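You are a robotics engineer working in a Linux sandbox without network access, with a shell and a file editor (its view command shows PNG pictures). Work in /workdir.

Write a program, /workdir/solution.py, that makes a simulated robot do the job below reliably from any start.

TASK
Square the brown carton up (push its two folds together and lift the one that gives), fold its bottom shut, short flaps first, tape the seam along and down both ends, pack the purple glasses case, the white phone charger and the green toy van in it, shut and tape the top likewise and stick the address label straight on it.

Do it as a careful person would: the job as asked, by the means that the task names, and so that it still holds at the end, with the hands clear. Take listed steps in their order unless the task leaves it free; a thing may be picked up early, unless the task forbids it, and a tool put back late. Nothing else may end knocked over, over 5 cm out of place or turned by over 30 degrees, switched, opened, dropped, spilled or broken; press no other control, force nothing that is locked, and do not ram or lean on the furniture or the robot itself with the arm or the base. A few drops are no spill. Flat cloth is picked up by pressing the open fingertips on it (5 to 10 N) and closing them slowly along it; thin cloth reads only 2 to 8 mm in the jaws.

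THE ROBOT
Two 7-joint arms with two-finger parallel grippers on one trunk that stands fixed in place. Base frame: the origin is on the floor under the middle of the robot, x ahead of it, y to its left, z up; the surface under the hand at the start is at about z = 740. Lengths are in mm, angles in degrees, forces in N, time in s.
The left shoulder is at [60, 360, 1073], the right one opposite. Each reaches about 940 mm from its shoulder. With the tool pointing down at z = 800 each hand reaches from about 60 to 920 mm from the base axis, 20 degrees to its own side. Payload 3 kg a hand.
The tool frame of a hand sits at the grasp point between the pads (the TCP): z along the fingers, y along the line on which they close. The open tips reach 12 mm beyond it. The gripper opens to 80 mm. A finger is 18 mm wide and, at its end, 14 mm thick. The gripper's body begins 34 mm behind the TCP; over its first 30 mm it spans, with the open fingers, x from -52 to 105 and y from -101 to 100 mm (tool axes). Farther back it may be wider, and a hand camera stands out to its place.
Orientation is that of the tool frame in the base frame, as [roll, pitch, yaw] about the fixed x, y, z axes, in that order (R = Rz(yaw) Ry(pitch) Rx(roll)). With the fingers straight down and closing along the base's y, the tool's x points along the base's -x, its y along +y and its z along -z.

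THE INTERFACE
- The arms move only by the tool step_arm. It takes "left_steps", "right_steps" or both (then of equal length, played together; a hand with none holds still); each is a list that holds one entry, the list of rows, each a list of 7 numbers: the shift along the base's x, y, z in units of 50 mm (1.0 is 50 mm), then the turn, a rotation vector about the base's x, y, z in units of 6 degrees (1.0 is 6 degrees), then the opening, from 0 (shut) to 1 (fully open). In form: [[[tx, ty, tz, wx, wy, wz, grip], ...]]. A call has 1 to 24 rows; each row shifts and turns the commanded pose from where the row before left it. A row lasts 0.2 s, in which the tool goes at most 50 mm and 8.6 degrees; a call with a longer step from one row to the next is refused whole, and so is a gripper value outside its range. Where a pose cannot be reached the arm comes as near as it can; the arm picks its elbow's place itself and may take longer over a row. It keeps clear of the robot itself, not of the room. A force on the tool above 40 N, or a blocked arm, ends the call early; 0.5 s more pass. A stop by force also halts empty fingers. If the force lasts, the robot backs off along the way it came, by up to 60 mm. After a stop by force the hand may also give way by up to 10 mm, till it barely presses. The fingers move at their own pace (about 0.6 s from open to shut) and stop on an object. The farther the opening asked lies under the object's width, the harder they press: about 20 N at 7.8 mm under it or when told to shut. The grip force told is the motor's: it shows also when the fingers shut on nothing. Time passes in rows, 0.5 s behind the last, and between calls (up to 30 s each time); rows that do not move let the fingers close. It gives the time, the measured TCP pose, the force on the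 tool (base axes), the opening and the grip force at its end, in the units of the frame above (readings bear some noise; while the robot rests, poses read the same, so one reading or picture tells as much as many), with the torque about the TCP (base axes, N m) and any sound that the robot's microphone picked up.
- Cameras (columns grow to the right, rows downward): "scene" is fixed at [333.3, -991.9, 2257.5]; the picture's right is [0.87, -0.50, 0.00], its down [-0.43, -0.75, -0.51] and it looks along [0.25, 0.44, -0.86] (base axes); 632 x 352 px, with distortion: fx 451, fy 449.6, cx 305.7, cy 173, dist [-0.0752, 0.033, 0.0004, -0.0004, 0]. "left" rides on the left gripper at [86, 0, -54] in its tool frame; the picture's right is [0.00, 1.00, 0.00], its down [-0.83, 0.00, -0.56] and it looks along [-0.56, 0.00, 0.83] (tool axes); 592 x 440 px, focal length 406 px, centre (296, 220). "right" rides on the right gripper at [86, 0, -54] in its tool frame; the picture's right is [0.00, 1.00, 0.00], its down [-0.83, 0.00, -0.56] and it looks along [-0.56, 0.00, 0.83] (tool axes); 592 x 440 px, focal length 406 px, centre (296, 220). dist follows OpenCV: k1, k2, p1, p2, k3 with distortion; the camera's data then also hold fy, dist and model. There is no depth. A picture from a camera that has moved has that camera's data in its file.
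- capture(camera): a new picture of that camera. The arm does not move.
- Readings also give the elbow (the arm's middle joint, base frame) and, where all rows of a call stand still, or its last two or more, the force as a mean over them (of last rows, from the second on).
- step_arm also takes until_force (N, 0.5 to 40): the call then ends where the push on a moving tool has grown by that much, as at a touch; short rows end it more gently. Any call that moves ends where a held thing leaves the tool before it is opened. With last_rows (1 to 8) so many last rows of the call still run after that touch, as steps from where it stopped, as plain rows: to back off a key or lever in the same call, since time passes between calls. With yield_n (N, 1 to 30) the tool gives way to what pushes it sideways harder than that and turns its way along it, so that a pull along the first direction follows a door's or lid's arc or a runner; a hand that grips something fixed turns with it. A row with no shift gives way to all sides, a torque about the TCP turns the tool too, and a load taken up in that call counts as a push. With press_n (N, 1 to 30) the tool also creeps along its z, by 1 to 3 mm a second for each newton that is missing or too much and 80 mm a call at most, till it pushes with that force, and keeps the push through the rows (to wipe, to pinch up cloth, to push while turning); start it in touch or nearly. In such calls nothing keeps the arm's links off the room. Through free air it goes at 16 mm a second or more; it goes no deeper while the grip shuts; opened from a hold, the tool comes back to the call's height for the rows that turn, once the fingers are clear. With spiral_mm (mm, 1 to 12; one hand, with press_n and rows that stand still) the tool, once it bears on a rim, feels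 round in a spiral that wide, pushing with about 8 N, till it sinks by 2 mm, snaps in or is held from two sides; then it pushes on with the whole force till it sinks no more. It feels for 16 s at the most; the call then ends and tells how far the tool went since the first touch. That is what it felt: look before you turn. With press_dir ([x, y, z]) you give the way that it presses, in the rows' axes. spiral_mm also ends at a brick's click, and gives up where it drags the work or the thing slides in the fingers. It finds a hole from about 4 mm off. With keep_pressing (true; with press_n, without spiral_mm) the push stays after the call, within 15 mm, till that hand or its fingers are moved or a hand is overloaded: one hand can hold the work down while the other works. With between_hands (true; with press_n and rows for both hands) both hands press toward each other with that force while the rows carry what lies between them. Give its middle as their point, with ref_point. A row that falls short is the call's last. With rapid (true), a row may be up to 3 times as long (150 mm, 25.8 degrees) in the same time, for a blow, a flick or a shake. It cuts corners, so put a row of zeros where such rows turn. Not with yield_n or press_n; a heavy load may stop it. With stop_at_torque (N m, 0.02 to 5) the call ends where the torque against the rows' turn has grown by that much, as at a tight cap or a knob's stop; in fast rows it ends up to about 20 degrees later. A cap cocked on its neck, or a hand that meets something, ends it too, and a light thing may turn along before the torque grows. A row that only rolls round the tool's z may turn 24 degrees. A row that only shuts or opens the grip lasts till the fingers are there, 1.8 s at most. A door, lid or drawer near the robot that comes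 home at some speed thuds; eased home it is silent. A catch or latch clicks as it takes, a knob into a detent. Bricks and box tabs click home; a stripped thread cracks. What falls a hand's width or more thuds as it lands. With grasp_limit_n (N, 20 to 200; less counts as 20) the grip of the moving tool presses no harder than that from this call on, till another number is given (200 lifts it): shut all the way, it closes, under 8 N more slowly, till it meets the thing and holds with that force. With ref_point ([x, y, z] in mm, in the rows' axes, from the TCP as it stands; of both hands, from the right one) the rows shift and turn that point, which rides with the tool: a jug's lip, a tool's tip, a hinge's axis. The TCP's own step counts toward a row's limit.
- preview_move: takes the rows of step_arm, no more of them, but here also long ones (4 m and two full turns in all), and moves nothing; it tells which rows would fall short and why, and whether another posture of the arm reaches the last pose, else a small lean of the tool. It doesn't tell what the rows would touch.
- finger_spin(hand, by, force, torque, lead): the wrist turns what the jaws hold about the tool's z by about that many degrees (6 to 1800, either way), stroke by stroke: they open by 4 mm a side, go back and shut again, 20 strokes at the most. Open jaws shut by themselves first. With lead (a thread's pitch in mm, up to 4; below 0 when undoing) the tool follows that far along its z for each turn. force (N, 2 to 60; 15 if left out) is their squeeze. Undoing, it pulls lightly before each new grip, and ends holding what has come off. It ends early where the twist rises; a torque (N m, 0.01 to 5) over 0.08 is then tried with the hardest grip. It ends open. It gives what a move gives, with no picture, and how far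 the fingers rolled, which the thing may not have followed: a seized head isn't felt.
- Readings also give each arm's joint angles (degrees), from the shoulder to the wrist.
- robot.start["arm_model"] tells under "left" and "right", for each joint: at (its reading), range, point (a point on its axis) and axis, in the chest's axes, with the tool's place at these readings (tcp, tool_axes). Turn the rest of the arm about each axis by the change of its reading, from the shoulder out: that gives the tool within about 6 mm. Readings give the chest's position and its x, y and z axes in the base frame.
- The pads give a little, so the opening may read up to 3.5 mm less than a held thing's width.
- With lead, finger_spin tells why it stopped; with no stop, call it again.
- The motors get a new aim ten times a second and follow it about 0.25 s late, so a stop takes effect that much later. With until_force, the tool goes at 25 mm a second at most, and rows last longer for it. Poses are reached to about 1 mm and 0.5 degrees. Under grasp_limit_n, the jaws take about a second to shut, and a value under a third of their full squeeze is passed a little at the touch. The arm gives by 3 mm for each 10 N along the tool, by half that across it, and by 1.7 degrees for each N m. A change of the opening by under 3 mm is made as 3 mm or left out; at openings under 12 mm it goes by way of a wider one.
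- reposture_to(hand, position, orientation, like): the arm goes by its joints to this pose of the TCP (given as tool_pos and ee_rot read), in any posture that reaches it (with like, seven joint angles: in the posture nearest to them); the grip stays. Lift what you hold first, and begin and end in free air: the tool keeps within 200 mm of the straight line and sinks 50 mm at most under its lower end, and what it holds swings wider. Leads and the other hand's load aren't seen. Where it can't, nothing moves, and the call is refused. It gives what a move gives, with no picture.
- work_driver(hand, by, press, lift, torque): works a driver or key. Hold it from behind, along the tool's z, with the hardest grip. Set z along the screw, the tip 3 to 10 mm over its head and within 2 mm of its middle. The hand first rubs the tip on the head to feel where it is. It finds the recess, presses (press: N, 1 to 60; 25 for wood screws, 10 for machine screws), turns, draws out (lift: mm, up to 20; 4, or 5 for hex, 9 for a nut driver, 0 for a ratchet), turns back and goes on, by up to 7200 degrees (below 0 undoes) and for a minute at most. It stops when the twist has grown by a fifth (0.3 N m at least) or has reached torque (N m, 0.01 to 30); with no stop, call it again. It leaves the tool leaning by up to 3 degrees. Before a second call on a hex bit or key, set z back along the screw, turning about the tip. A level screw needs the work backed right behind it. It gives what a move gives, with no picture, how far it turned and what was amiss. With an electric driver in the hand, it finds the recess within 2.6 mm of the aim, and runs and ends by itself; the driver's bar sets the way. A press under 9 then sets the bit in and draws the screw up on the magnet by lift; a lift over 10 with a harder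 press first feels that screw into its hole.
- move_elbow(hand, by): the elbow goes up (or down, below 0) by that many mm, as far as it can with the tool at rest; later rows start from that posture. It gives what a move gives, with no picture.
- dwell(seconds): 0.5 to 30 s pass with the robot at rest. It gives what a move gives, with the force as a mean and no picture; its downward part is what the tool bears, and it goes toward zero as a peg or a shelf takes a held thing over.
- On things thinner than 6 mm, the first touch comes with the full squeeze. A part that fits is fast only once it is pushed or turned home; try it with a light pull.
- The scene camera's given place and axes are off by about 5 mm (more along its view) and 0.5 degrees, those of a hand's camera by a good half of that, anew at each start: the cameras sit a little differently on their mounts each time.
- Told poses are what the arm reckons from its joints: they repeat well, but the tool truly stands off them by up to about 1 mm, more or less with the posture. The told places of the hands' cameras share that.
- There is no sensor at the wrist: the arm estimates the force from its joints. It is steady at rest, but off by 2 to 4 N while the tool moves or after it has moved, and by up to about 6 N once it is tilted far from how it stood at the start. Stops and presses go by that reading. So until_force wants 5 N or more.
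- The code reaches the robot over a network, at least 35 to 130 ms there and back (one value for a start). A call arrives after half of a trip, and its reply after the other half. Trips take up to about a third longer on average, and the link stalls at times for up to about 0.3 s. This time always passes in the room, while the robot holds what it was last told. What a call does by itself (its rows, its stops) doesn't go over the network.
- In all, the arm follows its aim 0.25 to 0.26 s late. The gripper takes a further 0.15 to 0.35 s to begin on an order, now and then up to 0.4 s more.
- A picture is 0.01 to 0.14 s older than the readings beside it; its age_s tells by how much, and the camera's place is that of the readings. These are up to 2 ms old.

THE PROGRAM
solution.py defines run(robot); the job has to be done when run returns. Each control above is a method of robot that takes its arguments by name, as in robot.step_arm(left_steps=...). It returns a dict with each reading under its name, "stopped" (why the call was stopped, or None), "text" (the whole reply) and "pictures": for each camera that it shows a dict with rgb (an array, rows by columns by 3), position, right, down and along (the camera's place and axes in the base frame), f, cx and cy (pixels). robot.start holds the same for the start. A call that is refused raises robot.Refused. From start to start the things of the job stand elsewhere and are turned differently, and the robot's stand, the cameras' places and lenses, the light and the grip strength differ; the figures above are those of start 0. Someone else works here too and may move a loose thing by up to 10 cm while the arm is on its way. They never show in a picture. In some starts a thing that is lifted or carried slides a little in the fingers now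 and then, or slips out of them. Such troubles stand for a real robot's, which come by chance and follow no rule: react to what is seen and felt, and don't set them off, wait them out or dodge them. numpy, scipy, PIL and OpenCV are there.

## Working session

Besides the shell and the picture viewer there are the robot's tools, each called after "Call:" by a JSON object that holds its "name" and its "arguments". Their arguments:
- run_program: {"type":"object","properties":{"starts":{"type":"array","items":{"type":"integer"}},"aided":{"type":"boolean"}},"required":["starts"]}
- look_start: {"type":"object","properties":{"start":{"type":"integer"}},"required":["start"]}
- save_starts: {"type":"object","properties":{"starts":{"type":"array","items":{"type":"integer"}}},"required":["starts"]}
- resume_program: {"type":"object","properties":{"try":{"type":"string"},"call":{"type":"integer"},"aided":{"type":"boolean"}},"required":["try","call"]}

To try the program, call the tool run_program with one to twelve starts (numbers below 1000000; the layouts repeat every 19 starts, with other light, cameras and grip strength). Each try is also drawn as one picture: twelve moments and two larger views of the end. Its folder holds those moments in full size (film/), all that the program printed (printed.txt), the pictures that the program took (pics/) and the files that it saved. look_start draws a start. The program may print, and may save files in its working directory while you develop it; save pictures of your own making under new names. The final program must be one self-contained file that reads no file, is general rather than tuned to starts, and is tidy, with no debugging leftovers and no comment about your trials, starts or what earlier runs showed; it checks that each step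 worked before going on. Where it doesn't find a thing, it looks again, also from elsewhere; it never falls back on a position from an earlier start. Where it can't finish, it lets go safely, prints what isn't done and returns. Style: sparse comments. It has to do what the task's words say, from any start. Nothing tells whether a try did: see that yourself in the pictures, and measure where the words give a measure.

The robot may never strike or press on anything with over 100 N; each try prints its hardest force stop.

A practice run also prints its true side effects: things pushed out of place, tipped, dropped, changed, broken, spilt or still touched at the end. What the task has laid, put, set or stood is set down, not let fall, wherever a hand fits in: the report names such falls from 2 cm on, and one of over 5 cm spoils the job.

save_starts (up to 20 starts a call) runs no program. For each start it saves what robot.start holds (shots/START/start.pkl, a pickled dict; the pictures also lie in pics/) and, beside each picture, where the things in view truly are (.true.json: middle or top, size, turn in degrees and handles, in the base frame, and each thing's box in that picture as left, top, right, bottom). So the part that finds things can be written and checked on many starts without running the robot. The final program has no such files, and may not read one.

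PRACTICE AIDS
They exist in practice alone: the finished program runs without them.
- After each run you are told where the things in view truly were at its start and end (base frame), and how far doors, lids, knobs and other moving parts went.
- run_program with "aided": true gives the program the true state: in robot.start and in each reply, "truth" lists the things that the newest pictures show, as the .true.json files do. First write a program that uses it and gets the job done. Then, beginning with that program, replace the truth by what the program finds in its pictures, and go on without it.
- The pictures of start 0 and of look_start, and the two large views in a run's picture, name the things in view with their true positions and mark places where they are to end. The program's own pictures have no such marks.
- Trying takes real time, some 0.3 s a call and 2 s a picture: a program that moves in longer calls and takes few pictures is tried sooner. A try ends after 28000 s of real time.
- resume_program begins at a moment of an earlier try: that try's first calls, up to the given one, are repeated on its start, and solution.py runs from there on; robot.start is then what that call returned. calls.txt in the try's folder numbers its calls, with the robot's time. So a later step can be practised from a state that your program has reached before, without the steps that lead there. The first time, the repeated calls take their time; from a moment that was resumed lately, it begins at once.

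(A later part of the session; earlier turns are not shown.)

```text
FAILED tape_bottom the tape gun could not be laid ready again

start 167: the program ran to its end; ended at 658 s after 310 calls; force stops 0; side effects: lost charger was dropped, not set down; white phone charger was let fall 10 cm into its place; picture: runs/053_start167/film.png
truly, at the start (base frame, mm): purple glasses case middle [675.0, -45.0, 758.0], turned 2.0 degrees; brown carton inside top [690.0, -235.0, 828.0], turned -90.0 degrees; white phone charger middle [695.0, 33.0, 754.0], turned 5.0 degrees; green toy van middle [696.0, 146.0, 759.0], turned 132.0 degrees; address label middle [875.0, 5.0, 815.0], turned -90.0 degrees; brown carton front bottom flap middle [641.0, -235.0, 742.0], turned to 0.0 degrees (shut 90.0, open 0.0); brown carton back bottom flap middle [641.0, -405.0, 752.0], turned to 0.0 degrees (shut 90.0, open 0.0); brown carton left bottom flap middle [645.0, -200.0, 749.0], turned to 0.0 degrees (shut 90.0, open 0.0); brown carton right bottom flap middle [645.0, -440.0, 745.0], turned to -0.0 degrees (shut 90.0, open 0.0); brown carton back wall middle [735.0, -405.0, 752.0], turned to 178.0 degrees (shut 90.0, open 0.0); brown carton left wall middle [735.0, -200.0, 749.0], turned to 2.0 degrees (shut 90.0, open 0.0); brown carton right wall middle [735.0, -440.0, 745.0], turned to 2.0 degrees (shut 90.0, open 0.0); brown carton left top flap middle [825.0, -200.0, 749.0], turned to 0.0 degrees (shut 90.0, open 0.0); brown carton front top flap middle [829.0, -235.0, 742.0], turned to 0.0 degrees (shut 90.0, open 0.0); brown carton back top flap middle [829.0, -405.0, 752.0], turned to 0.0 degrees (shut 90.0, open 0.0); brown carton right top flap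 middle [825.0, -440.0, 745.0], turned to -0.0 degrees (shut 90.0, open 0.0)
truly, at the end (base frame, mm): brown carton middle [653.0, -239.0, 792.0], turned -178.0 degrees; address label middle [875.0, 5.0, 815.0], turned -90.0 degrees; brown carton back top flap middle [646.0, -99.0, 870.0], turned to 51.5 degrees (shut 90.0, open 0.0); brown carton front top flap middle [652.0, -208.0, 873.0], turned to 45.9 degrees (shut 90.0, open 0.0); brown carton right top flap middle [570.0, -153.0, 841.0], turned to 88.2 degrees (shut 90.0, open 0.0); brown carton back wall middle [645.0, -65.0, 792.0], turned to 91.1 degrees (shut 90.0, open 0.0); brown carton left top flap middle [728.0, -150.0, 841.0], turned to 87.9 degrees (shut 90.0, open 0.0); brown carton right wall middle [527.0, -155.0, 792.0], turned to 88.9 degrees (shut 90.0, open 0.0); brown carton left wall middle [771.0, -148.0, 792.0], turned to 88.9 degrees (shut 90.0, open 0.0); label feeder middle [901.0, 5.0, 777.0], turned -90.0 degrees
truly, parts that move: brown carton front bottom flap turns from 90 (shut) to 0 (open) degrees: 0 at the start, -0.2 to 90.3 on the way, 90 at the end; brown carton back bottom flap turns from 90 (shut) to 0 (open) degrees: 0 at the start, -11.3 to 90.3 on the way, 90 at the end; brown carton left bottom flap turns from 90 (shut) to 0 (open) degrees: 0 at the start, -57.8 to 161.8 on the way, 89.7 at the end; brown carton right bottom flap turns from 90 (shut) to 0 (open) degrees: -0 at the start, -31 to 162.7 on the way, 89.7 at the end; brown carton back wall turns from 90 (shut) to 0 (open) degrees: 178 at the start, 46.3 to 178 on the way, 91.1 at the end; brown carton left wall turns from 90 (shut) to 0 (open) degrees: 2 at the start, 2 to 133.7 on the way, 88.9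 at the end; brown carton right wall turns from 90 (shut) to 0 (open) degrees: 2 at the start, 2 to 133.7 on the way, 88.9 at the end; brown carton left top flap turns from 90 (shut) to 0 (open) degrees: 0 at the start, -1.4 to 121 on the way, 87.9 at the end
FAILED pack_charger the held thing left the tool (own drop)
FAILED pack_van the held thing left the tool (own drop)

start 168: the program ran to its end; ended at 675 s after 378 calls; force stops 0; side effects: lost case was dropped, not set down; picture: runs/053_start168/film.png
truly, at the start (base frame, mm): brown carton middle [693.0, -227.0, 742.0], turned -64.0 degrees; purple glasses case middle [657.0, -10.0, 758.0], turned -11.0 degrees; brown carton inside top [653.0, -246.0, 828.0], turned -64.0 degrees; white phone charger middle [638.0, 228.0, 754.0], turned 46.0 degrees; green toy van middle [722.0, 131.0, 759.0], turned 4.0 degrees; address label middle [843.0, 53.0, 815.0], turned -120.0 degrees; brown carton left bottom flap middle [597.0, -235.0, 749.0], turned to 0.0 degrees (shut 90.0, open 0.0); brown carton front bottom flap middle [609.0, -268.0, 742.0], turned to 0.0 degrees (shut 90.0, open 0.0); label feeder middle [866.0, 40.0, 777.0], turned -120.0 degrees; brown carton left wall middle [677.0, -195.0, 749.0], turned to 2.0 degrees (shut 90.0, open 0.0); brown carton back bottom flap middle [684.0, -421.0, 752.0], turned to 0.0 degrees (shut 90.0, open 0.0); brown carton left top flap middle [758.0, -156.0, 749.0], turned to 0.0 degrees (shut 90.0, open 0.0); brown carton back wall middle [768.0, -379.0, 752.0], turned to 178.0 degrees (shut 90.0, open 0.0)
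truly, at the end (base frame, mm): brown carton middle [648.0, -227.0, 792.0], turned 178.0 degrees; purple glasses case middle [702.0, 50.0, 778.0], turned 83.0 degrees; brown carton inside top [650.0, -140.0, 748.0], turned 178.0 degrees; white phone charger middle [638.0, 228.0, 754.0], turned 46.0 degrees; green toy van middle [724.0, 143.0, 759.0], turned 8.0 degrees; address label middle [843.0, 53.0, 815.0], turned -120.0 degrees; brown carton back top flap middle [650.0, -25.0, 875.0], turned to -42.1 degrees (shut 90.0, open 0.0); brown carton front top flap middle [647.0, -257.0, 874.0], turned to -44.4 degrees (shut 90.0, open 0.0); brown carton right top flap middle [528.0, -137.0, 882.0], turned to 0.9 degrees (shut 90.0, open 0.0)
truly, parts that move: brown carton left bottom flap turns from 90 (shut) to 0 (open) degrees: 0 at the start, -57.8 to 159.5 on the way, 89.9 at the end; brown carton front bottom flap turns from 90 (shut) to 0 (open) degrees: 0 at the start, -1 to 90.3 on the way, 90.2 at the end; brown carton left wall turns from 90 (shut) to 0 (open) degrees: 2 at the start, 2 to 134.1 on the way, 88.9 at the end; brown carton back bottom flap turns from 90 (shut) to 0 (open) degrees: 0 at the start, -14.6 to 90.3 on the way, 90.2 at the end; brown carton left top flap turns from 90 (shut) to 0 (open) degrees: 0 at the start, -1.6 to 0 on the way, -1.2 at the end; brown carton back wall turns from 90 (shut) to 0 (open) degrees: 178 at the start, 45.9 to 178 on the way, 91.1 at the end; brown carton front top flap turns from 90 (shut) to 0 (open) degrees: 0 at the start, -44.6 to 2.1 on the way, -44.4 at the end; brown carton back top flap turns from 90 (shut) to 0 (open) degrees: 0 at the start, -44.7 to 3.5 on the way, -42.1 at the end
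FAILED pack_case the held thing left the tool (own drop)
FAILED pack_case the glasses case could not be located
FAILED pack_case the glasses case could not be located
FAILED pack_case the glasses case could not be located
FAILED pack_case the glasses case could not be located
FAILED pack_case the glasses case could not be located

start 169: the program ran to its end; ended at 604 s after 293 calls; force stops 0; side effects: none; picture: runs/053_start169/film.png
truly, at the start (base frame, mm): brown carton middle [735.0, -285.0, 742.0], turned -90.0 degrees; purple glasses case middle [737.0, 104.0, 758.0], turned -166.0 degrees; brown carton inside top [690.0, -285.0, 828.0], turned -90.0 degrees; white phone charger middle [680.0, -72.0, 754.0], turned -105.0 degrees; green toy van middle [781.0, -38.0, 759.0], turned -9.0 degrees; address label middle [875.0, -45.0, 815.0], turned -90.0 degrees; brown carton front bottom flap middle [641.0, -285.0, 742.0], turned to 0.0 degrees (shut 90.0, open 0.0); brown carton left bottom flap middle [645.0, -250.0, 749.0], turned to 0.0 degrees (shut 90.0, open 0.0); brown carton back bottom flap middle [641.0, -455.0, 752.0], turned to 0.0 degrees (shut 90.0, open 0.0); brown carton right bottom flap middle [645.0, -490.0, 745.0], turned to -0.0 degrees (shut 90.0, open 0.0); brown carton left wall middle [735.0, -250.0, 749.0], turned to 2.0 degrees (shut 90.0, open 0.0); brown carton back wall middle [735.0, -455.0, 752.0], turned to 178.0 degrees (shut 90.0, open 0.0); label feeder middle [901.0, -45.0, 777.0], turned -90.0 degrees; brown carton left top flap middle [825.0, -250.0, 749.0], turned to 0.0 degrees (shut 90.0, open 0.0); brown carton front top flap middle [829.0, -285.0, 742.0], turned to 0.0 degrees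 (shut 90.0, open 0.0); brown carton back top flap middle [829.0, -455.0, 752.0], turned to 0.0 degrees (shut 90.0, open 0.0)
truly, at the end (base frame, mm): brown carton middle [646.0, -292.0, 876.0], turned 0.0 degrees; purple glasses case middle [737.0, 104.0, 758.0], turned -166.0 degrees; white phone charger middle [656.0, 214.0, 754.0], turned -90.0 degrees; green toy van middle [859.0, 217.0, 759.0], turned -45.0 degrees; address label middle [875.0, -45.0, 815.0], turned -90.0 degrees; brown carton front bottom flap middle [647.0, -257.0, 953.0], turned to 53.3 degrees (shut 90.0, open 0.0); brown carton left bottom flap middle [571.0, -206.0, 924.0], turned to 89.5 degrees (shut 90.0, open 0.0); brown carton back bottom flap middle [654.0, -153.0, 953.0], turned to 53.4 degrees (shut 90.0, open 0.0); brown carton left wall middle [528.0, -205.0, 876.0], turned to 87.7 degrees (shut 90.0, open 0.0); red tape gun middle [567.0, -535.0, 769.0], turned -21.0 degrees; brown carton back wall middle [654.0, -119.0, 876.0], turned to 92.3 degrees (shut 90.0, open 0.0)
truly, parts that move: brown carton front bottom flap turns from 90 (shut) to 0 (open) degrees: 0 at the start, -0.2 to 90.3 on the way, 53.3 at the end; brown carton left bottom flap turns from 90 (shut) to 0 (open) degrees: 0 at the start, -58.2 to 162.8 on the way, 89.5 at the end; brown carton back bottom flap turns from 90 (shut) to 0 (open) degrees: 0 at the start, -27.8 to 90.3 on the way, 53.4 at the end; brown carton right bottom flap turns from 90 (shut) to 0 (open) degrees: -0 at the start, -31.5 to 165.6 on the way, 89.1 at the end; brown carton left wall turns from 90 (shut) to 0 (open) degrees: 2 at the start, 2 to 134.3 on the way, 87.7 at the end; brown carton back wall turns from 90 (shut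) to 0 (open) degrees: 178 at the start, 45.7 to 178 on the way, 92.3 at the end; brown carton left top flap turns from 90 (shut) to 0 (open) degrees: 0 at the start, -1.5 to 0 on the way, -1.3 at the end; brown carton front top flap turns from 90 (shut) to 0 (open) degrees: 0 at the start, -0.1 to 2.1 on the way, 0.3 at the end
FAILED tape_bottom stopped in row 10 (right hand): the held thing left the tool; the commanded pose is now the measured one
FAILED tape_bottom the held thing left the tool (own drop)
FAILED tape_bottom the held thing left the tool (own drop)
FAILED tape_bottom the tape gun is not to be seen
FAILED tape_bottom the tape gun is not to be seen
FAILED tape_bottom the tape gun is not to be seen

start 170: the program crashed; ended at 154 s after 115 calls; force stops 0; side effects: none; picture: runs/053_start170/film.png
truly, at the start (base frame, mm): brown carton middle [702.0, -265.0, 742.0], turned -80.0 degrees; purple glasses case middle [759.0, -34.0, 758.0], turned 22.0 degrees; brown carton inside top [658.0, -272.0, 828.0], turned -80.0 degrees; white phone charger middle [594.0, -55.0, 754.0], turned 34.0 degrees; green toy van middle [735.0, 140.0, 759.0], turned 68.0 degrees; address label middle [892.0, 64.0, 815.0], turned -90.0 degrees; brown carton left bottom flap middle [607.0, -245.0, 749.0], turned to 0.0 degrees (shut 90.0, open 0.0); brown carton front bottom flap middle [609.0, -280.0, 742.0], turned to 0.0 degrees (shut 90.0, open 0.0); brown carton left wall middle [696.0, -230.0, 749.0], turned to 2.0 degrees (shut 90.0, open 0.0); brown carton back bottom flap middle [638.0, -448.0, 752.0], turned to 0.0 degrees (shut 90.0, open 0.0); brown carton left top flap middle [785.0, -215.0, 749.0], turned to 0.0 degrees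 (shut 90.0, open 0.0); brown carton back wall middle [730.0, -432.0, 752.0], turned to 178.0 degrees (shut 90.0, open 0.0); brown carton front top flap middle [794.0, -249.0, 742.0], turned to 0.0 degrees (shut 90.0, open 0.0)
truly, at the end (base frame, mm): brown carton middle [702.0, -265.0, 742.0], turned -80.0 degrees; purple glasses case middle [815.0, 261.0, 758.0], turned -45.0 degrees; brown carton inside top [658.0, -272.0, 828.0], turned -80.0 degrees; white phone charger middle [646.0, 226.0, 754.0], turned 135.0 degrees; address label middle [892.0, 64.0, 815.0], turned -90.0 degrees; label feeder middle [918.0, 65.0, 777.0], turned -90.0 degrees; brown carton back bottom flap middle [638.0, -448.0, 752.0], turned to 0.0 degrees (shut 90.0, open 0.0)
truly, parts that move: brown carton left bottom flap turns from 90 (shut) to 0 (open) degrees: 0 at the start, 0 to 0 on the way, 0 at the end; brown carton front bottom flap turns from 90 (shut) to 0 (open) degrees: 0 at the start, 0 to 0 on the way, 0 at the end; brown carton left wall turns from 90 (shut) to 0 (open) degrees: 2 at the start, 2 to 2 on the way, 2 at the end; brown carton back bottom flap turns from 90 (shut) to 0 (open) degrees: 0 at the start, 0 to 0 on the way, 0 at the end; brown carton left top flap turns from 90 (shut) to 0 (open) degrees: 0 at the start, 0 to 0 on the way, 0 at the end; brown carton back wall turns from 90 (shut) to 0 (open) degrees: 178 at the start, 178 to 178 on the way, 178 at the end; brown carton front top flap turns from 90 (shut) to 0 (open) degrees: 0 at the start, 0 to 0 on the way, 0 at the end; brown carton back top flap turns from 90 (shut) to 0 (open) degrees: 0 at the start, 0 to 0 on the way, 0 at the end
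FAILED clear_table the charger could not be located
FAILED clear_table the charger could not be located
Traceback (most recent call last):
  File "solution.py", line 1785, in run
    pickle.dump(((o['clock'], *o['left_tool_pos'], *o['right_tool_pos']), st), open(f'st_{names[i]}.pkl', 'wb'))
    ~~~~~~~~~~~^^^^^^^^^^^^^^^^^^^^^^^^^^^^^^^^^^^^^^^^^^^^^^^^^^^^^^^^^^^^^^^^^^^^^^^^^^^^^^^^^^^^^^^^^^^^^^^^^
_pickle.PicklingError: Can't pickle <class '<run_path>.Shape'>: import of module '<run_path>' failed

start 171: the program ran to its end; ended at 1379 s after 642 calls; force stops 0; side effects: lost case was dropped, not set down; lost charger was dropped, not set down; purple glasses case was let fall 19 cm into its place; picture: runs/053_start171/film.png
truly, at the start (base frame, mm): brown carton middle [734.0, -226.0, 742.0], turned -98.0 degrees; purple glasses case middle [782.0, 36.0, 758.0], turned 115.0 degrees; brown carton inside top [690.0, -219.0, 828.0], turned -98.0 degrees; white phone charger middle [649.0, 32.0, 754.0], turned 61.0 degrees; green toy van middle [744.0, 227.0, 759.0], turned 109.0 degrees; address label middle [915.0, 83.0, 815.0], turned -87.0 degrees; brown carton back bottom flap middle [616.0, -380.0, 752.0], turned to 0.0 degrees (shut 90.0, open 0.0); brown carton right bottom flap middle [615.0, -415.0, 745.0], turned to -0.0 degrees (shut 90.0, open 0.0); brown carton front bottom flap middle [641.0, -212.0, 742.0], turned to 0.0 degrees (shut 90.0, open 0.0); brown carton left bottom flap middle [650.0, -178.0, 749.0], turned to 0.0 degrees (shut 90.0, open 0.0); brown carton back wall middle [709.0, -394.0, 752.0], turned to 178.0 degrees (shut 90.0, open 0.0); brown carton right wall middle [704.0, -429.0, 745.0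], turned to 2.0 degrees (shut 90.0, open 0.0); label feeder middle [941.0, 85.0, 777.0], turned -87.0 degrees; brown carton left wall middle [739.0, -191.0, 749.0], turned to 2.0 degrees (shut 90.0, open 0.0)
truly, at the end (base frame, mm): brown carton middle [649.0, -326.0, 792.0], turned 180.0 degrees; purple glasses case middle [644.0, -273.0, 765.0], turned -164.0 degrees; brown carton inside top [650.0, -239.0, 748.0], turned 180.0 degrees; white phone charger middle [1021.0, 216.0, 754.0], turned -60.0 degrees; green toy van middle [744.0, 227.0, 759.0], turned 109.0 degrees; address label middle [915.0, 83.0, 815.0], turned -87.0 degrees; brown carton front top flap middle [649.0, -356.0, 874.0], turned to -43.7 degrees (shut 90.0, open 0.0); brown carton right top flap middle [526.0, -239.0, 883.0], turned to 1.1 degrees (shut 90.0, open 0.0); brown carton back top flap middle [644.0, -123.0, 875.0], turned to -42.9 degrees (shut 90.0, open 0.0)
truly, parts that move: brown carton back bottom flap turns from 90 (shut) to 0 (open) degrees: 0 at the start, -25.6 to 90.3 on the way, 89.8 at the end; brown carton right bottom flap turns from 90 (shut) to 0 (open) degrees: -0 at the start, -31.5 to 164.8 on the way, 89.7 at the end; brown carton front bottom flap turns from 90 (shut) to 0 (open) degrees: 0 at the start, -0.1 to 90.3 on the way, 89.8 at the end; brown carton left bottom flap turns from 90 (shut) to 0 (open) degrees: 0 at the start, -58.1 to 159.3 on the way, 89.7 at the end; brown carton back wall turns from 90 (shut) to 0 (open) degrees: 178 at the start, 45.7 to 178 on the way, 92.1 at the end; brown carton right wall turns from 90 (shut) to 0 (open) degrees: 2 at the start, 2 to 134.3 on the way, 87.9 at the end; brown carton left wall turns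 from 90 (shut) to 0 (open) degrees: 2 at the start, 2 to 134.3 on the way, 87.9 at the end; brown carton left top flap turns from 90 (shut) to 0 (open) degrees: 0 at the start, -2.2 to 0 on the way, -1.4 at the end
FAILED pack_case the held thing left the tool (own drop)
FAILED pack_charger the held thing left the tool (own drop)
FAILED pack_charger there is no room to take the charger
FAILED pack_charger there is no room to take the charger
FAILED pack_charger there is no room to take the charger
FAILED pack_charger there is no room to take the charger
FAILED pack_charger there is no room to take the charger

start 172: the program ran to its end; ended at 420 s after 217 calls; force stops 0; side effects: none; picture: runs/053_start172/film.png
truly, at the start (base frame, mm): purple glasses case middle [601.0, -3.0, 758.0], turned -114.0 degrees; brown carton inside top [709.0, -237.0, 828.0], turned -80.0 degrees; white phone charger middle [724.0, 218.0, 754.0], turned 82.0 degrees; green toy van middle [729.0, 80.0, 759.0], turned -132.0 degrees; address label middle [860.0, 94.0, 815.0], turned -101.0 degrees; brown carton front bottom flap middle [660.0, -246.0, 742.0], turned to 0.0 degrees (shut 90.0, open 0.0); brown carton left bottom flap middle [658.0, -210.0, 749.0], turned to 0.0 degrees (shut 90.0, open 0.0); brown carton back bottom flap middle [689.0, -413.0, 752.0], turned to 0.0 degrees (shut 90.0, open 0.0); label feeder middle [886.0, 89.0, 777.0], turned -101.0 degrees; brown carton right bottom flap middle [699.0, -447.0, 745.0], turned to -0.0 degrees (shut 90.0, open 0.0); brown carton left wall middle [747.0, -195.0, 749.0], turned to 2.0 degrees (shut 90.0, open 0.0); brown carton back wall middle [782.0, -397.0, 752.0], turned to 178.0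 degrees (shut 90.0, open 0.0)
truly, at the end (base frame, mm): brown carton middle [648.0, -220.0, 876.0], turned 0.0 degrees; purple glasses case middle [665.0, 306.0, 758.0], turned 0.0 degrees; white phone charger middle [724.0, 218.0, 754.0], turned 82.0 degrees; green toy van middle [606.0, 184.0, 759.0], turned -90.0 degrees; address label middle [860.0, 94.0, 815.0], turned -101.0 degrees; brown carton back bottom flap middle [653.0, -81.0, 953.0], turned to 53.4 degrees (shut 90.0, open 0.0); brown carton back wall middle [653.0, -46.0, 876.0], turned to 92.0 degrees (shut 90.0, open 0.0); brown carton front bottom flap middle [648.0, -185.0, 953.0], turned to 53.4 degrees (shut 90.0, open 0.0); brown carton left wall middle [529.0, -134.0, 876.0], turned to 88.0 degrees (shut 90.0, open 0.0); brown carton right bottom flap middle [729.0, -131.0, 924.0], turned to 88.8 degrees (shut 90.0, open 0.0)
truly, parts that move: brown carton front bottom flap turns from 90 (shut) to 0 (open) degrees: 0 at the start, -0.2 to 90.3 on the way, 53.4 at the end; brown carton left bottom flap turns from 90 (shut) to 0 (open) degrees: 0 at the start, -58.1 to 159.7 on the way, 88.8 at the end; brown carton back bottom flap turns from 90 (shut) to 0 (open) degrees: 0 at the start, -26.7 to 90.3 on the way, 53.4 at the end; brown carton right bottom flap turns from 90 (shut) to 0 (open) degrees: -0 at the start, -30.8 to 163.6 on the way, 88.8 at the end; brown carton left wall turns from 90 (shut) to 0 (open) degrees: 2 at the start, 2 to 133.9 on the way, 88 at the end; brown carton back wall turns from 90 (shut) to 0 (open) degrees: 178 at the start, 46.1 to 178 on the way, 92 at the end; brown carton left top flap turns from 90 (shut) to 0 (open) degrees: 0 at the start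, -1.4 to 0 on the way, -1.3 at the end; brown carton front top flap turns from 90 (shut) to 0 (open) degrees: 0 at the start, 0 to 2.1 on the way, 1.6 at the end
FAILED tape_bottom own drop: still held
FAILED tape_bottom right hand out of reach, approached as far as the arm can: row 16 (row 16: joint 7 at its end (1 is at the shoulder); short by 9.0 mm and 6.0 degrees)
FAILED tape_bottom right hand out of reach, approached as far as the arm can: row 16 (row 16: joint 7 at its end (1 is at the shoulder); short by 10.0 mm and 6.0 degrees)
FAILED tape_bottom right hand out of reach, approached as far as the arm can: row 16 (row 16: joint 7 at its end (1 is at the shoulder); short by 10.0 mm and 6.0 degrees)
FAILED tape_bottom right hand out of reach, approached as far as the arm can: row 16 (row 16: joint 7 at its end (1 is at the shoulder); short by 9.0 mm and 6.0 degrees)
FAILED tape_bottom right hand out of reach, approached as far as the arm can: row 16 (row 16: joint 7 at its end (1 is at the shoulder); short by 10.0 mm and 6.0 degrees)

start 173: the program ran to its end; ended at 706 s after 342 calls; force stops 0; side effects: lost charger was dropped, not set down; lost van was dropped, not set down; white phone charger was let fall 18 cm into its place; green toy van was let fall 18 cm into its place; picture: runs/053_start173/film.png
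truly, at the start (base frame, mm): brown carton middle [673.0, -188.0, 742.0], turned -85.0 degrees; purple glasses case middle [773.0, 156.0, 758.0], turned -98.0 degrees; brown carton inside top [628.0, -192.0, 828.0], turned -85.0 degrees; white phone charger middle [628.0, 61.0, 754.0], turned -18.0 degrees; green toy van middle [662.0, 226.0, 759.0], turned -12.0 degrees; address label middle [879.0, 119.0, 815.0], turned -81.0 degrees; brown carton left bottom flap middle [580.0, -161.0, 749.0], turned to 0.0 degrees (shut 90.0, open 0.0); brown carton front bottom flap middle [579.0, -196.0, 742.0], turned to 0.0 degrees (shut 90.0, open 0.0); brown carton back bottom flap middle [594.0, -366.0, 752.0], turned to 0.0 degrees (shut 90.0, open 0.0); brown carton left wall middle [670.0, -153.0, 749.0], turned to 2.0 degrees (shut 90.0, open 0.0); brown carton right bottom flap middle [601.0, -400.0, 745.0], turned to -0.0 degrees (shut 90.0, open 0.0); brown carton back wall middle [687.0, -358.0, 752.0], turned to 178.0 degrees (shut 90.0, open 0.0); label feeder middle [905.0, 123.0, 777.0], turned -81.0 degrees; brown carton right wall middle [690.0, -393.0, 745.0], turned to 2.0 degrees (shut 90.0, open 0.0); brown carton left top flap middle [759.0, -146.0, 749.0], turned to 0.0 degrees (shut 90.0, open 0.0); brown carton front top flap middle [766.0, -180.0, 742.0], turned to 0.0 degrees (shut 90.0, open 0.0)
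truly, at the end (base frame, mm): brown carton middle [647.0, -218.0, 792.0], turned 180.0 degrees; address label middle [879.0, 119.0, 815.0], turned -81.0 degrees; brown carton front top flap middle [647.0, -187.0, 874.0], turned to 45.0 degrees (shut 90.0, open 0.0); brown carton back top flap middle [644.0, -78.0, 870.0], turned to 51.7 degrees (shut 90.0, open 0.0); brown carton right top flap middle [567.0, -130.0, 840.0], turned to 88.5 degrees (shut 90.0, open 0.0); brown carton back wall middle [644.0, -44.0, 792.0], turned to 91.4 degrees (shut 90.0, open 0.0); brown carton left top flap middle [724.0, -132.0, 840.0], turned to 88.2 degrees (shut 90.0, open 0.0); brown carton right wall middle [524.0, -130.0, 792.0], turned to 88.6 degrees (shut 90.0, open 0.0); brown carton left wall middle [767.0, -131.0, 792.0], turned to 88.6 degrees (shut 90.0, open 0.0); label feeder middle [905.0, 123.0, 777.0], turned -81.0 degrees
truly, parts that move: brown carton left bottom flap turns from 90 (shut) to 0 (open) degrees: 0 at the start, -58 to 159.8 on the way, 89.7 at the end; brown carton front bottom flap turns from 90 (shut) to 0 (open) degrees: 0 at the start, -1.5 to 90.3 on the way, 90 at the end; brown carton back bottom flap turns from 90 (shut) to 0 (open) degrees: 0 at the start, -16.4 to 90.3 on the way, 90 at the end; brown carton left wall turns from 90 (shut) to 0 (open) degrees: 2 at the start, 2 to 133.3 on the way, 88.6 at the end; brown carton right bottom flap turns from 90 (shut) to 0 (open) degrees: -0 at the start, -30.8 to 163.2 on the way, 89.7 at the end; brown carton back wall turns from 90 (shut) to 0 (open) degrees: 178 at the start, 46.7 to 178 on the way, 91.4 at the end; brown carton right wall turns from 90 (shut) to 0 (open) degrees: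 2 at the start, 2 to 133.3 on the way, 88.6 at the end; brown carton left top flap turns from 90 (shut) to 0 (open) degrees: 0 at the start, -1.3 to 123.9 on the way, 88.2 at the end
FAILED pack_case the held thing left the tool (own drop)
FAILED pack_charger the held thing left the tool (own drop)
FAILED pack_van the held thing left the tool (own drop)

start 174: the program ran to its end; ended at 525 s after 249 calls; force stops 0; side effects: none; picture: runs/053_start174/film.png
truly, at the start (base frame, mm): brown carton middle [735.0, -185.0, 742.0], turned -90.0 degrees; purple glasses case middle [772.0, 22.0, 758.0], turned 69.0 degrees; brown carton inside top [690.0, -185.0, 828.0], turned -90.0 degrees; white phone charger middle [627.0, 19.0, 754.0], turned -128.0 degrees; green toy van middle [809.0, 180.0, 759.0], turned 50.0 degrees; address label middle [875.0, 55.0, 815.0], turned -90.0 degrees; brown carton front bottom flap middle [641.0, -185.0, 742.0], turned to 0.0 degrees (shut 90.0, open 0.0); brown carton left bottom flap middle [645.0, -150.0, 749.0], turned to 0.0 degrees (shut 90.0, open 0.0); brown carton back bottom flap middle [641.0, -355.0, 752.0], turned to 0.0 degrees (shut 90.0, open 0.0); brown carton right bottom flap middle [645.0, -390.0, 745.0], turned to -0.0 degrees (shut 90.0, open 0.0); brown carton left wall middle [735.0, -150.0, 749.0], turned to 2.0 degrees (shut 90.0, open 0.0); brown carton back wall middle [735.0, -355.0, 752.0], turned to 178.0 degrees (shut 90.0, open 0.0); brown carton right wall middle [735.0, -390.0, 745.0], turned to 2.0 degrees (shut 90.0, open 0.0); label feeder middle [901.0, 55.0, 777.0], turned -90.0 degrees; brown carton left top flap middle [825.0, -150.0, 749.0], turned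 to 0.0 degrees (shut 90.0, open 0.0); brown carton front top flap middle [829.0, -185.0, 742.0], turned to 0.0 degrees (shut 90.0, open 0.0)
truly, at the end (base frame, mm): brown carton middle [648.0, -219.0, 876.0], turned 0.0 degrees; purple glasses case middle [740.0, 288.0, 758.0], turned 45.0 degrees; white phone charger middle [626.0, 163.0, 754.0], turned -135.0 degrees; green toy van middle [809.0, 180.0, 759.0], turned 50.0 degrees; address label middle [875.0, 55.0, 815.0], turned -90.0 degrees; brown carton back bottom flap middle [653.0, -80.0, 953.0], turned to 53.3 degrees (shut 90.0, open 0.0); brown carton back wall middle [653.0, -45.0, 876.0], turned to 91.4 degrees (shut 90.0, open 0.0); brown carton front bottom flap middle [648.0, -187.0, 957.0], turned to 47.1 degrees (shut 90.0, open 0.0); brown carton left bottom flap middle [572.0, -133.0, 925.0], turned to 88.2 degrees (shut 90.0, open 0.0); brown carton left wall middle [529.0, -131.0, 876.0], turned to 88.6 degrees (shut 90.0, open 0.0); red tape gun middle [624.0, -561.0, 767.0], turned 0.0 degrees; brown carton right bottom flap middle [729.0, -132.0, 924.0], turned to 88.5 degrees (shut 90.0, open 0.0)
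truly, parts that move: brown carton front bottom flap turns from 90 (shut) to 0 (open) degrees: 0 at the start, -0.8 to 90.3 on the way, 47.1 at the end; brown carton left bottom flap turns from 90 (shut) to 0 (open) degrees: 0 at the start, -58.2 to 160.8 on the way, 88.2 at the end; brown carton back bottom flap turns from 90 (shut) to 0 (open) degrees: 0 at the start, -18.8 to 90.3 on the way, 53.3 at the end; brown carton right bottom flap turns from 90 (shut) to 0 (open) degrees: -0 at the start, -31.2 to 163 on the way, 88.5 at the end; brown carton left wall turns from 90 (shut) to 0 (open) degrees: 2 at the start, 2 to 134.5 on the way, 88.6 at the end; brown carton back wall turns from 90 (shut) to 0 (open) degrees: 178 at the start, 45.5 to 178 on the way, 91.4 at the end; brown carton right wall turns from 90 (shut) to 0 (open) degrees: 2 at the start, 2 to 134.5 on the way, 88.6 at the end; brown carton left top flap turns from 90 (shut) to 0 (open) degrees: 0 at the start, -1.3 to 0 on the way, -1.3 at the end
FAILED tape_bottom right hand out of reach, approached as far as the arm can: row 7 (row 7: joint 1, 5 at its end (1 is at the shoulder); short by 14.0 mm and 8.0 degrees)
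FAILED tape_bottom right hand out of reach, approached as far as the arm can: row 16 (row 16: the arm would meet the robot's body; short by 9.0 mm and 0.0 degrees)
FAILED tape_bottom right hand out of reach, approached as far as the arm can: row 16 (row 16: the arm would meet the robot's body; short by 11.0 mm and 0.0 degrees)
FAILED tape_bottom right hand out of reach, approached as far as the arm can: row 16 (row 16: the arm would meet the robot's body; short by 8.0 mm and 0.0 degrees)
FAILED tape_bottom right hand out of reach, approached as far as the arm can: row 6 (row 6: joint 1, 5 at its end (1 is at the shoulder); short by 5.0 mm and 0.0 degrees)
FAILED tape_bottom right hand out of reach, approached as far as the arm can: row 16 (row 16: the arm would meet the robot's body; short by 7.0 mm and 0.0 degrees)

start 175: the program ran to its end; ended at 1155 s after 587 calls; force stops 0; side effects: lost case was dropped, not set down; purple glasses case was let fall 20 cm into its place; picture: runs/053_start175/film.png
truly, at the start (base frame, mm): brown carton middle [668.0, -214.0, 742.0], turned -89.0 degrees; purple glasses case middle [645.0, 13.0, 758.0], turned 10.0 degrees; brown carton inside top [624.0, -215.0, 828.0], turned -89.0 degrees; white phone charger middle [663.0, 119.0, 754.0], turned -102.0 degrees; green toy van middle [670.0, 193.0, 759.0], turned -166.0 degrees; address label middle [815.0, 106.0, 815.0], turned -102.0 degrees; brown carton front bottom flap middle [575.0, -217.0, 742.0], turned to 0.0 degrees (shut 90.0, open 0.0); brown carton left bottom flap middle [578.0, -181.0, 749.0], turned to 0.0 degrees (shut 90.0, open 0.0); brown carton back bottom flap middle [579.0, -386.0, 752.0], turned to 0.0 degrees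 (shut 90.0, open 0.0); brown carton left wall middle [668.0, -179.0, 749.0], turned to 2.0 degrees (shut 90.0, open 0.0); brown carton back wall middle [673.0, -384.0, 752.0], turned to 178.0 degrees (shut 90.0, open 0.0); brown carton left top flap middle [758.0, -177.0, 749.0], turned to 0.0 degrees (shut 90.0, open 0.0); brown carton front top flap middle [762.0, -212.0, 742.0], turned to 0.0 degrees (shut 90.0, open 0.0); brown carton back top flap middle [766.0, -382.0, 752.0], turned to 0.0 degrees (shut 90.0, open 0.0); label feeder middle [841.0, 101.0, 777.0], turned -102.0 degrees
truly, at the end (base frame, mm): brown carton middle [645.0, -220.0, 792.0], turned 180.0 degrees; purple glasses case middle [653.0, -139.0, 762.0], turned 91.0 degrees; white phone charger middle [642.0, -151.0, 794.0], turned -180.0 degrees; green toy van middle [662.0, 187.0, 759.0], turned -159.0 degrees; address label middle [815.0, 106.0, 815.0], turned -102.0 degrees; brown carton back top flap middle [643.0, -17.0, 874.0], turned to -44.5 degrees (shut 90.0, open 0.0); brown carton front top flap middle [645.0, -251.0, 873.0], turned to -45.6 degrees (shut 90.0, open 0.0)
truly, parts that move: brown carton front bottom flap turns from 90 (shut) to 0 (open) degrees: 0 at the start, -0.1 to 90.3 on the way, 90 at the end; brown carton left bottom flap turns from 90 (shut) to 0 (open) degrees: 0 at the start, -57.9 to 161.6 on the way, 89.7 at the end; brown carton back bottom flap turns from 90 (shut) to 0 (open) degrees: 0 at the start, -24.3 to 90.3 on the way, 90 at the end; brown carton left wall turns from 90 (shut) to 0 (open) degrees: 2 at the start, 2 to 133.4 on the way, 88.9 at the end; brown carton back wall turns from 90 (shut) to 0 (open) degrees: 178 at the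 start, 46.6 to 178 on the way, 91.1 at the end; brown carton left top flap turns from 90 (shut) to 0 (open) degrees: 0 at the start, -1.5 to 0 on the way, -1.5 at the end; brown carton front top flap turns from 90 (shut) to 0 (open) degrees: 0 at the start, -46 to 2.3 on the way, -45.6 at the end; brown carton back top flap turns from 90 (shut) to 0 (open) degrees: 0 at the start, -44.7 to 3.3 on the way, -44.5 at the end
FAILED pack_case the held thing left the tool (own drop)
FAILED pack_charger the held thing left the tool (own drop)
FAILED pack_charger the held thing left the tool (own drop)
FAILED pack_charger the held thing left the tool (own drop)
FAILED pack_charger the held thing left the tool (own drop)
FAILED pack_van the toy van does not go in
FAILED pack_van the toy van does not go in
FAILED pack_van the toy van does not go in
FAILED pack_van the toy van does not go in
FAILED pack_van the toy van does not go in
FAILED pack_van the toy van does not go in
```

```bash
cd /workdir; wc -l src/*.py; ls runs | tail -15
```

```text
   88 src/dbg.py
   14 src/mk.py
  214 src/p1_base.py
  318 src/p2_vision.py
  170 src/p3_plan.py
  993 src/p4_job.py
 1797 total
052_start161
052_start162
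052_start163
053_start164
053_start165
053_start166
053_start167
053_start168
053_start169
053_start170
053_start171
053_start172
053_start173
053_start174
053_start175
```

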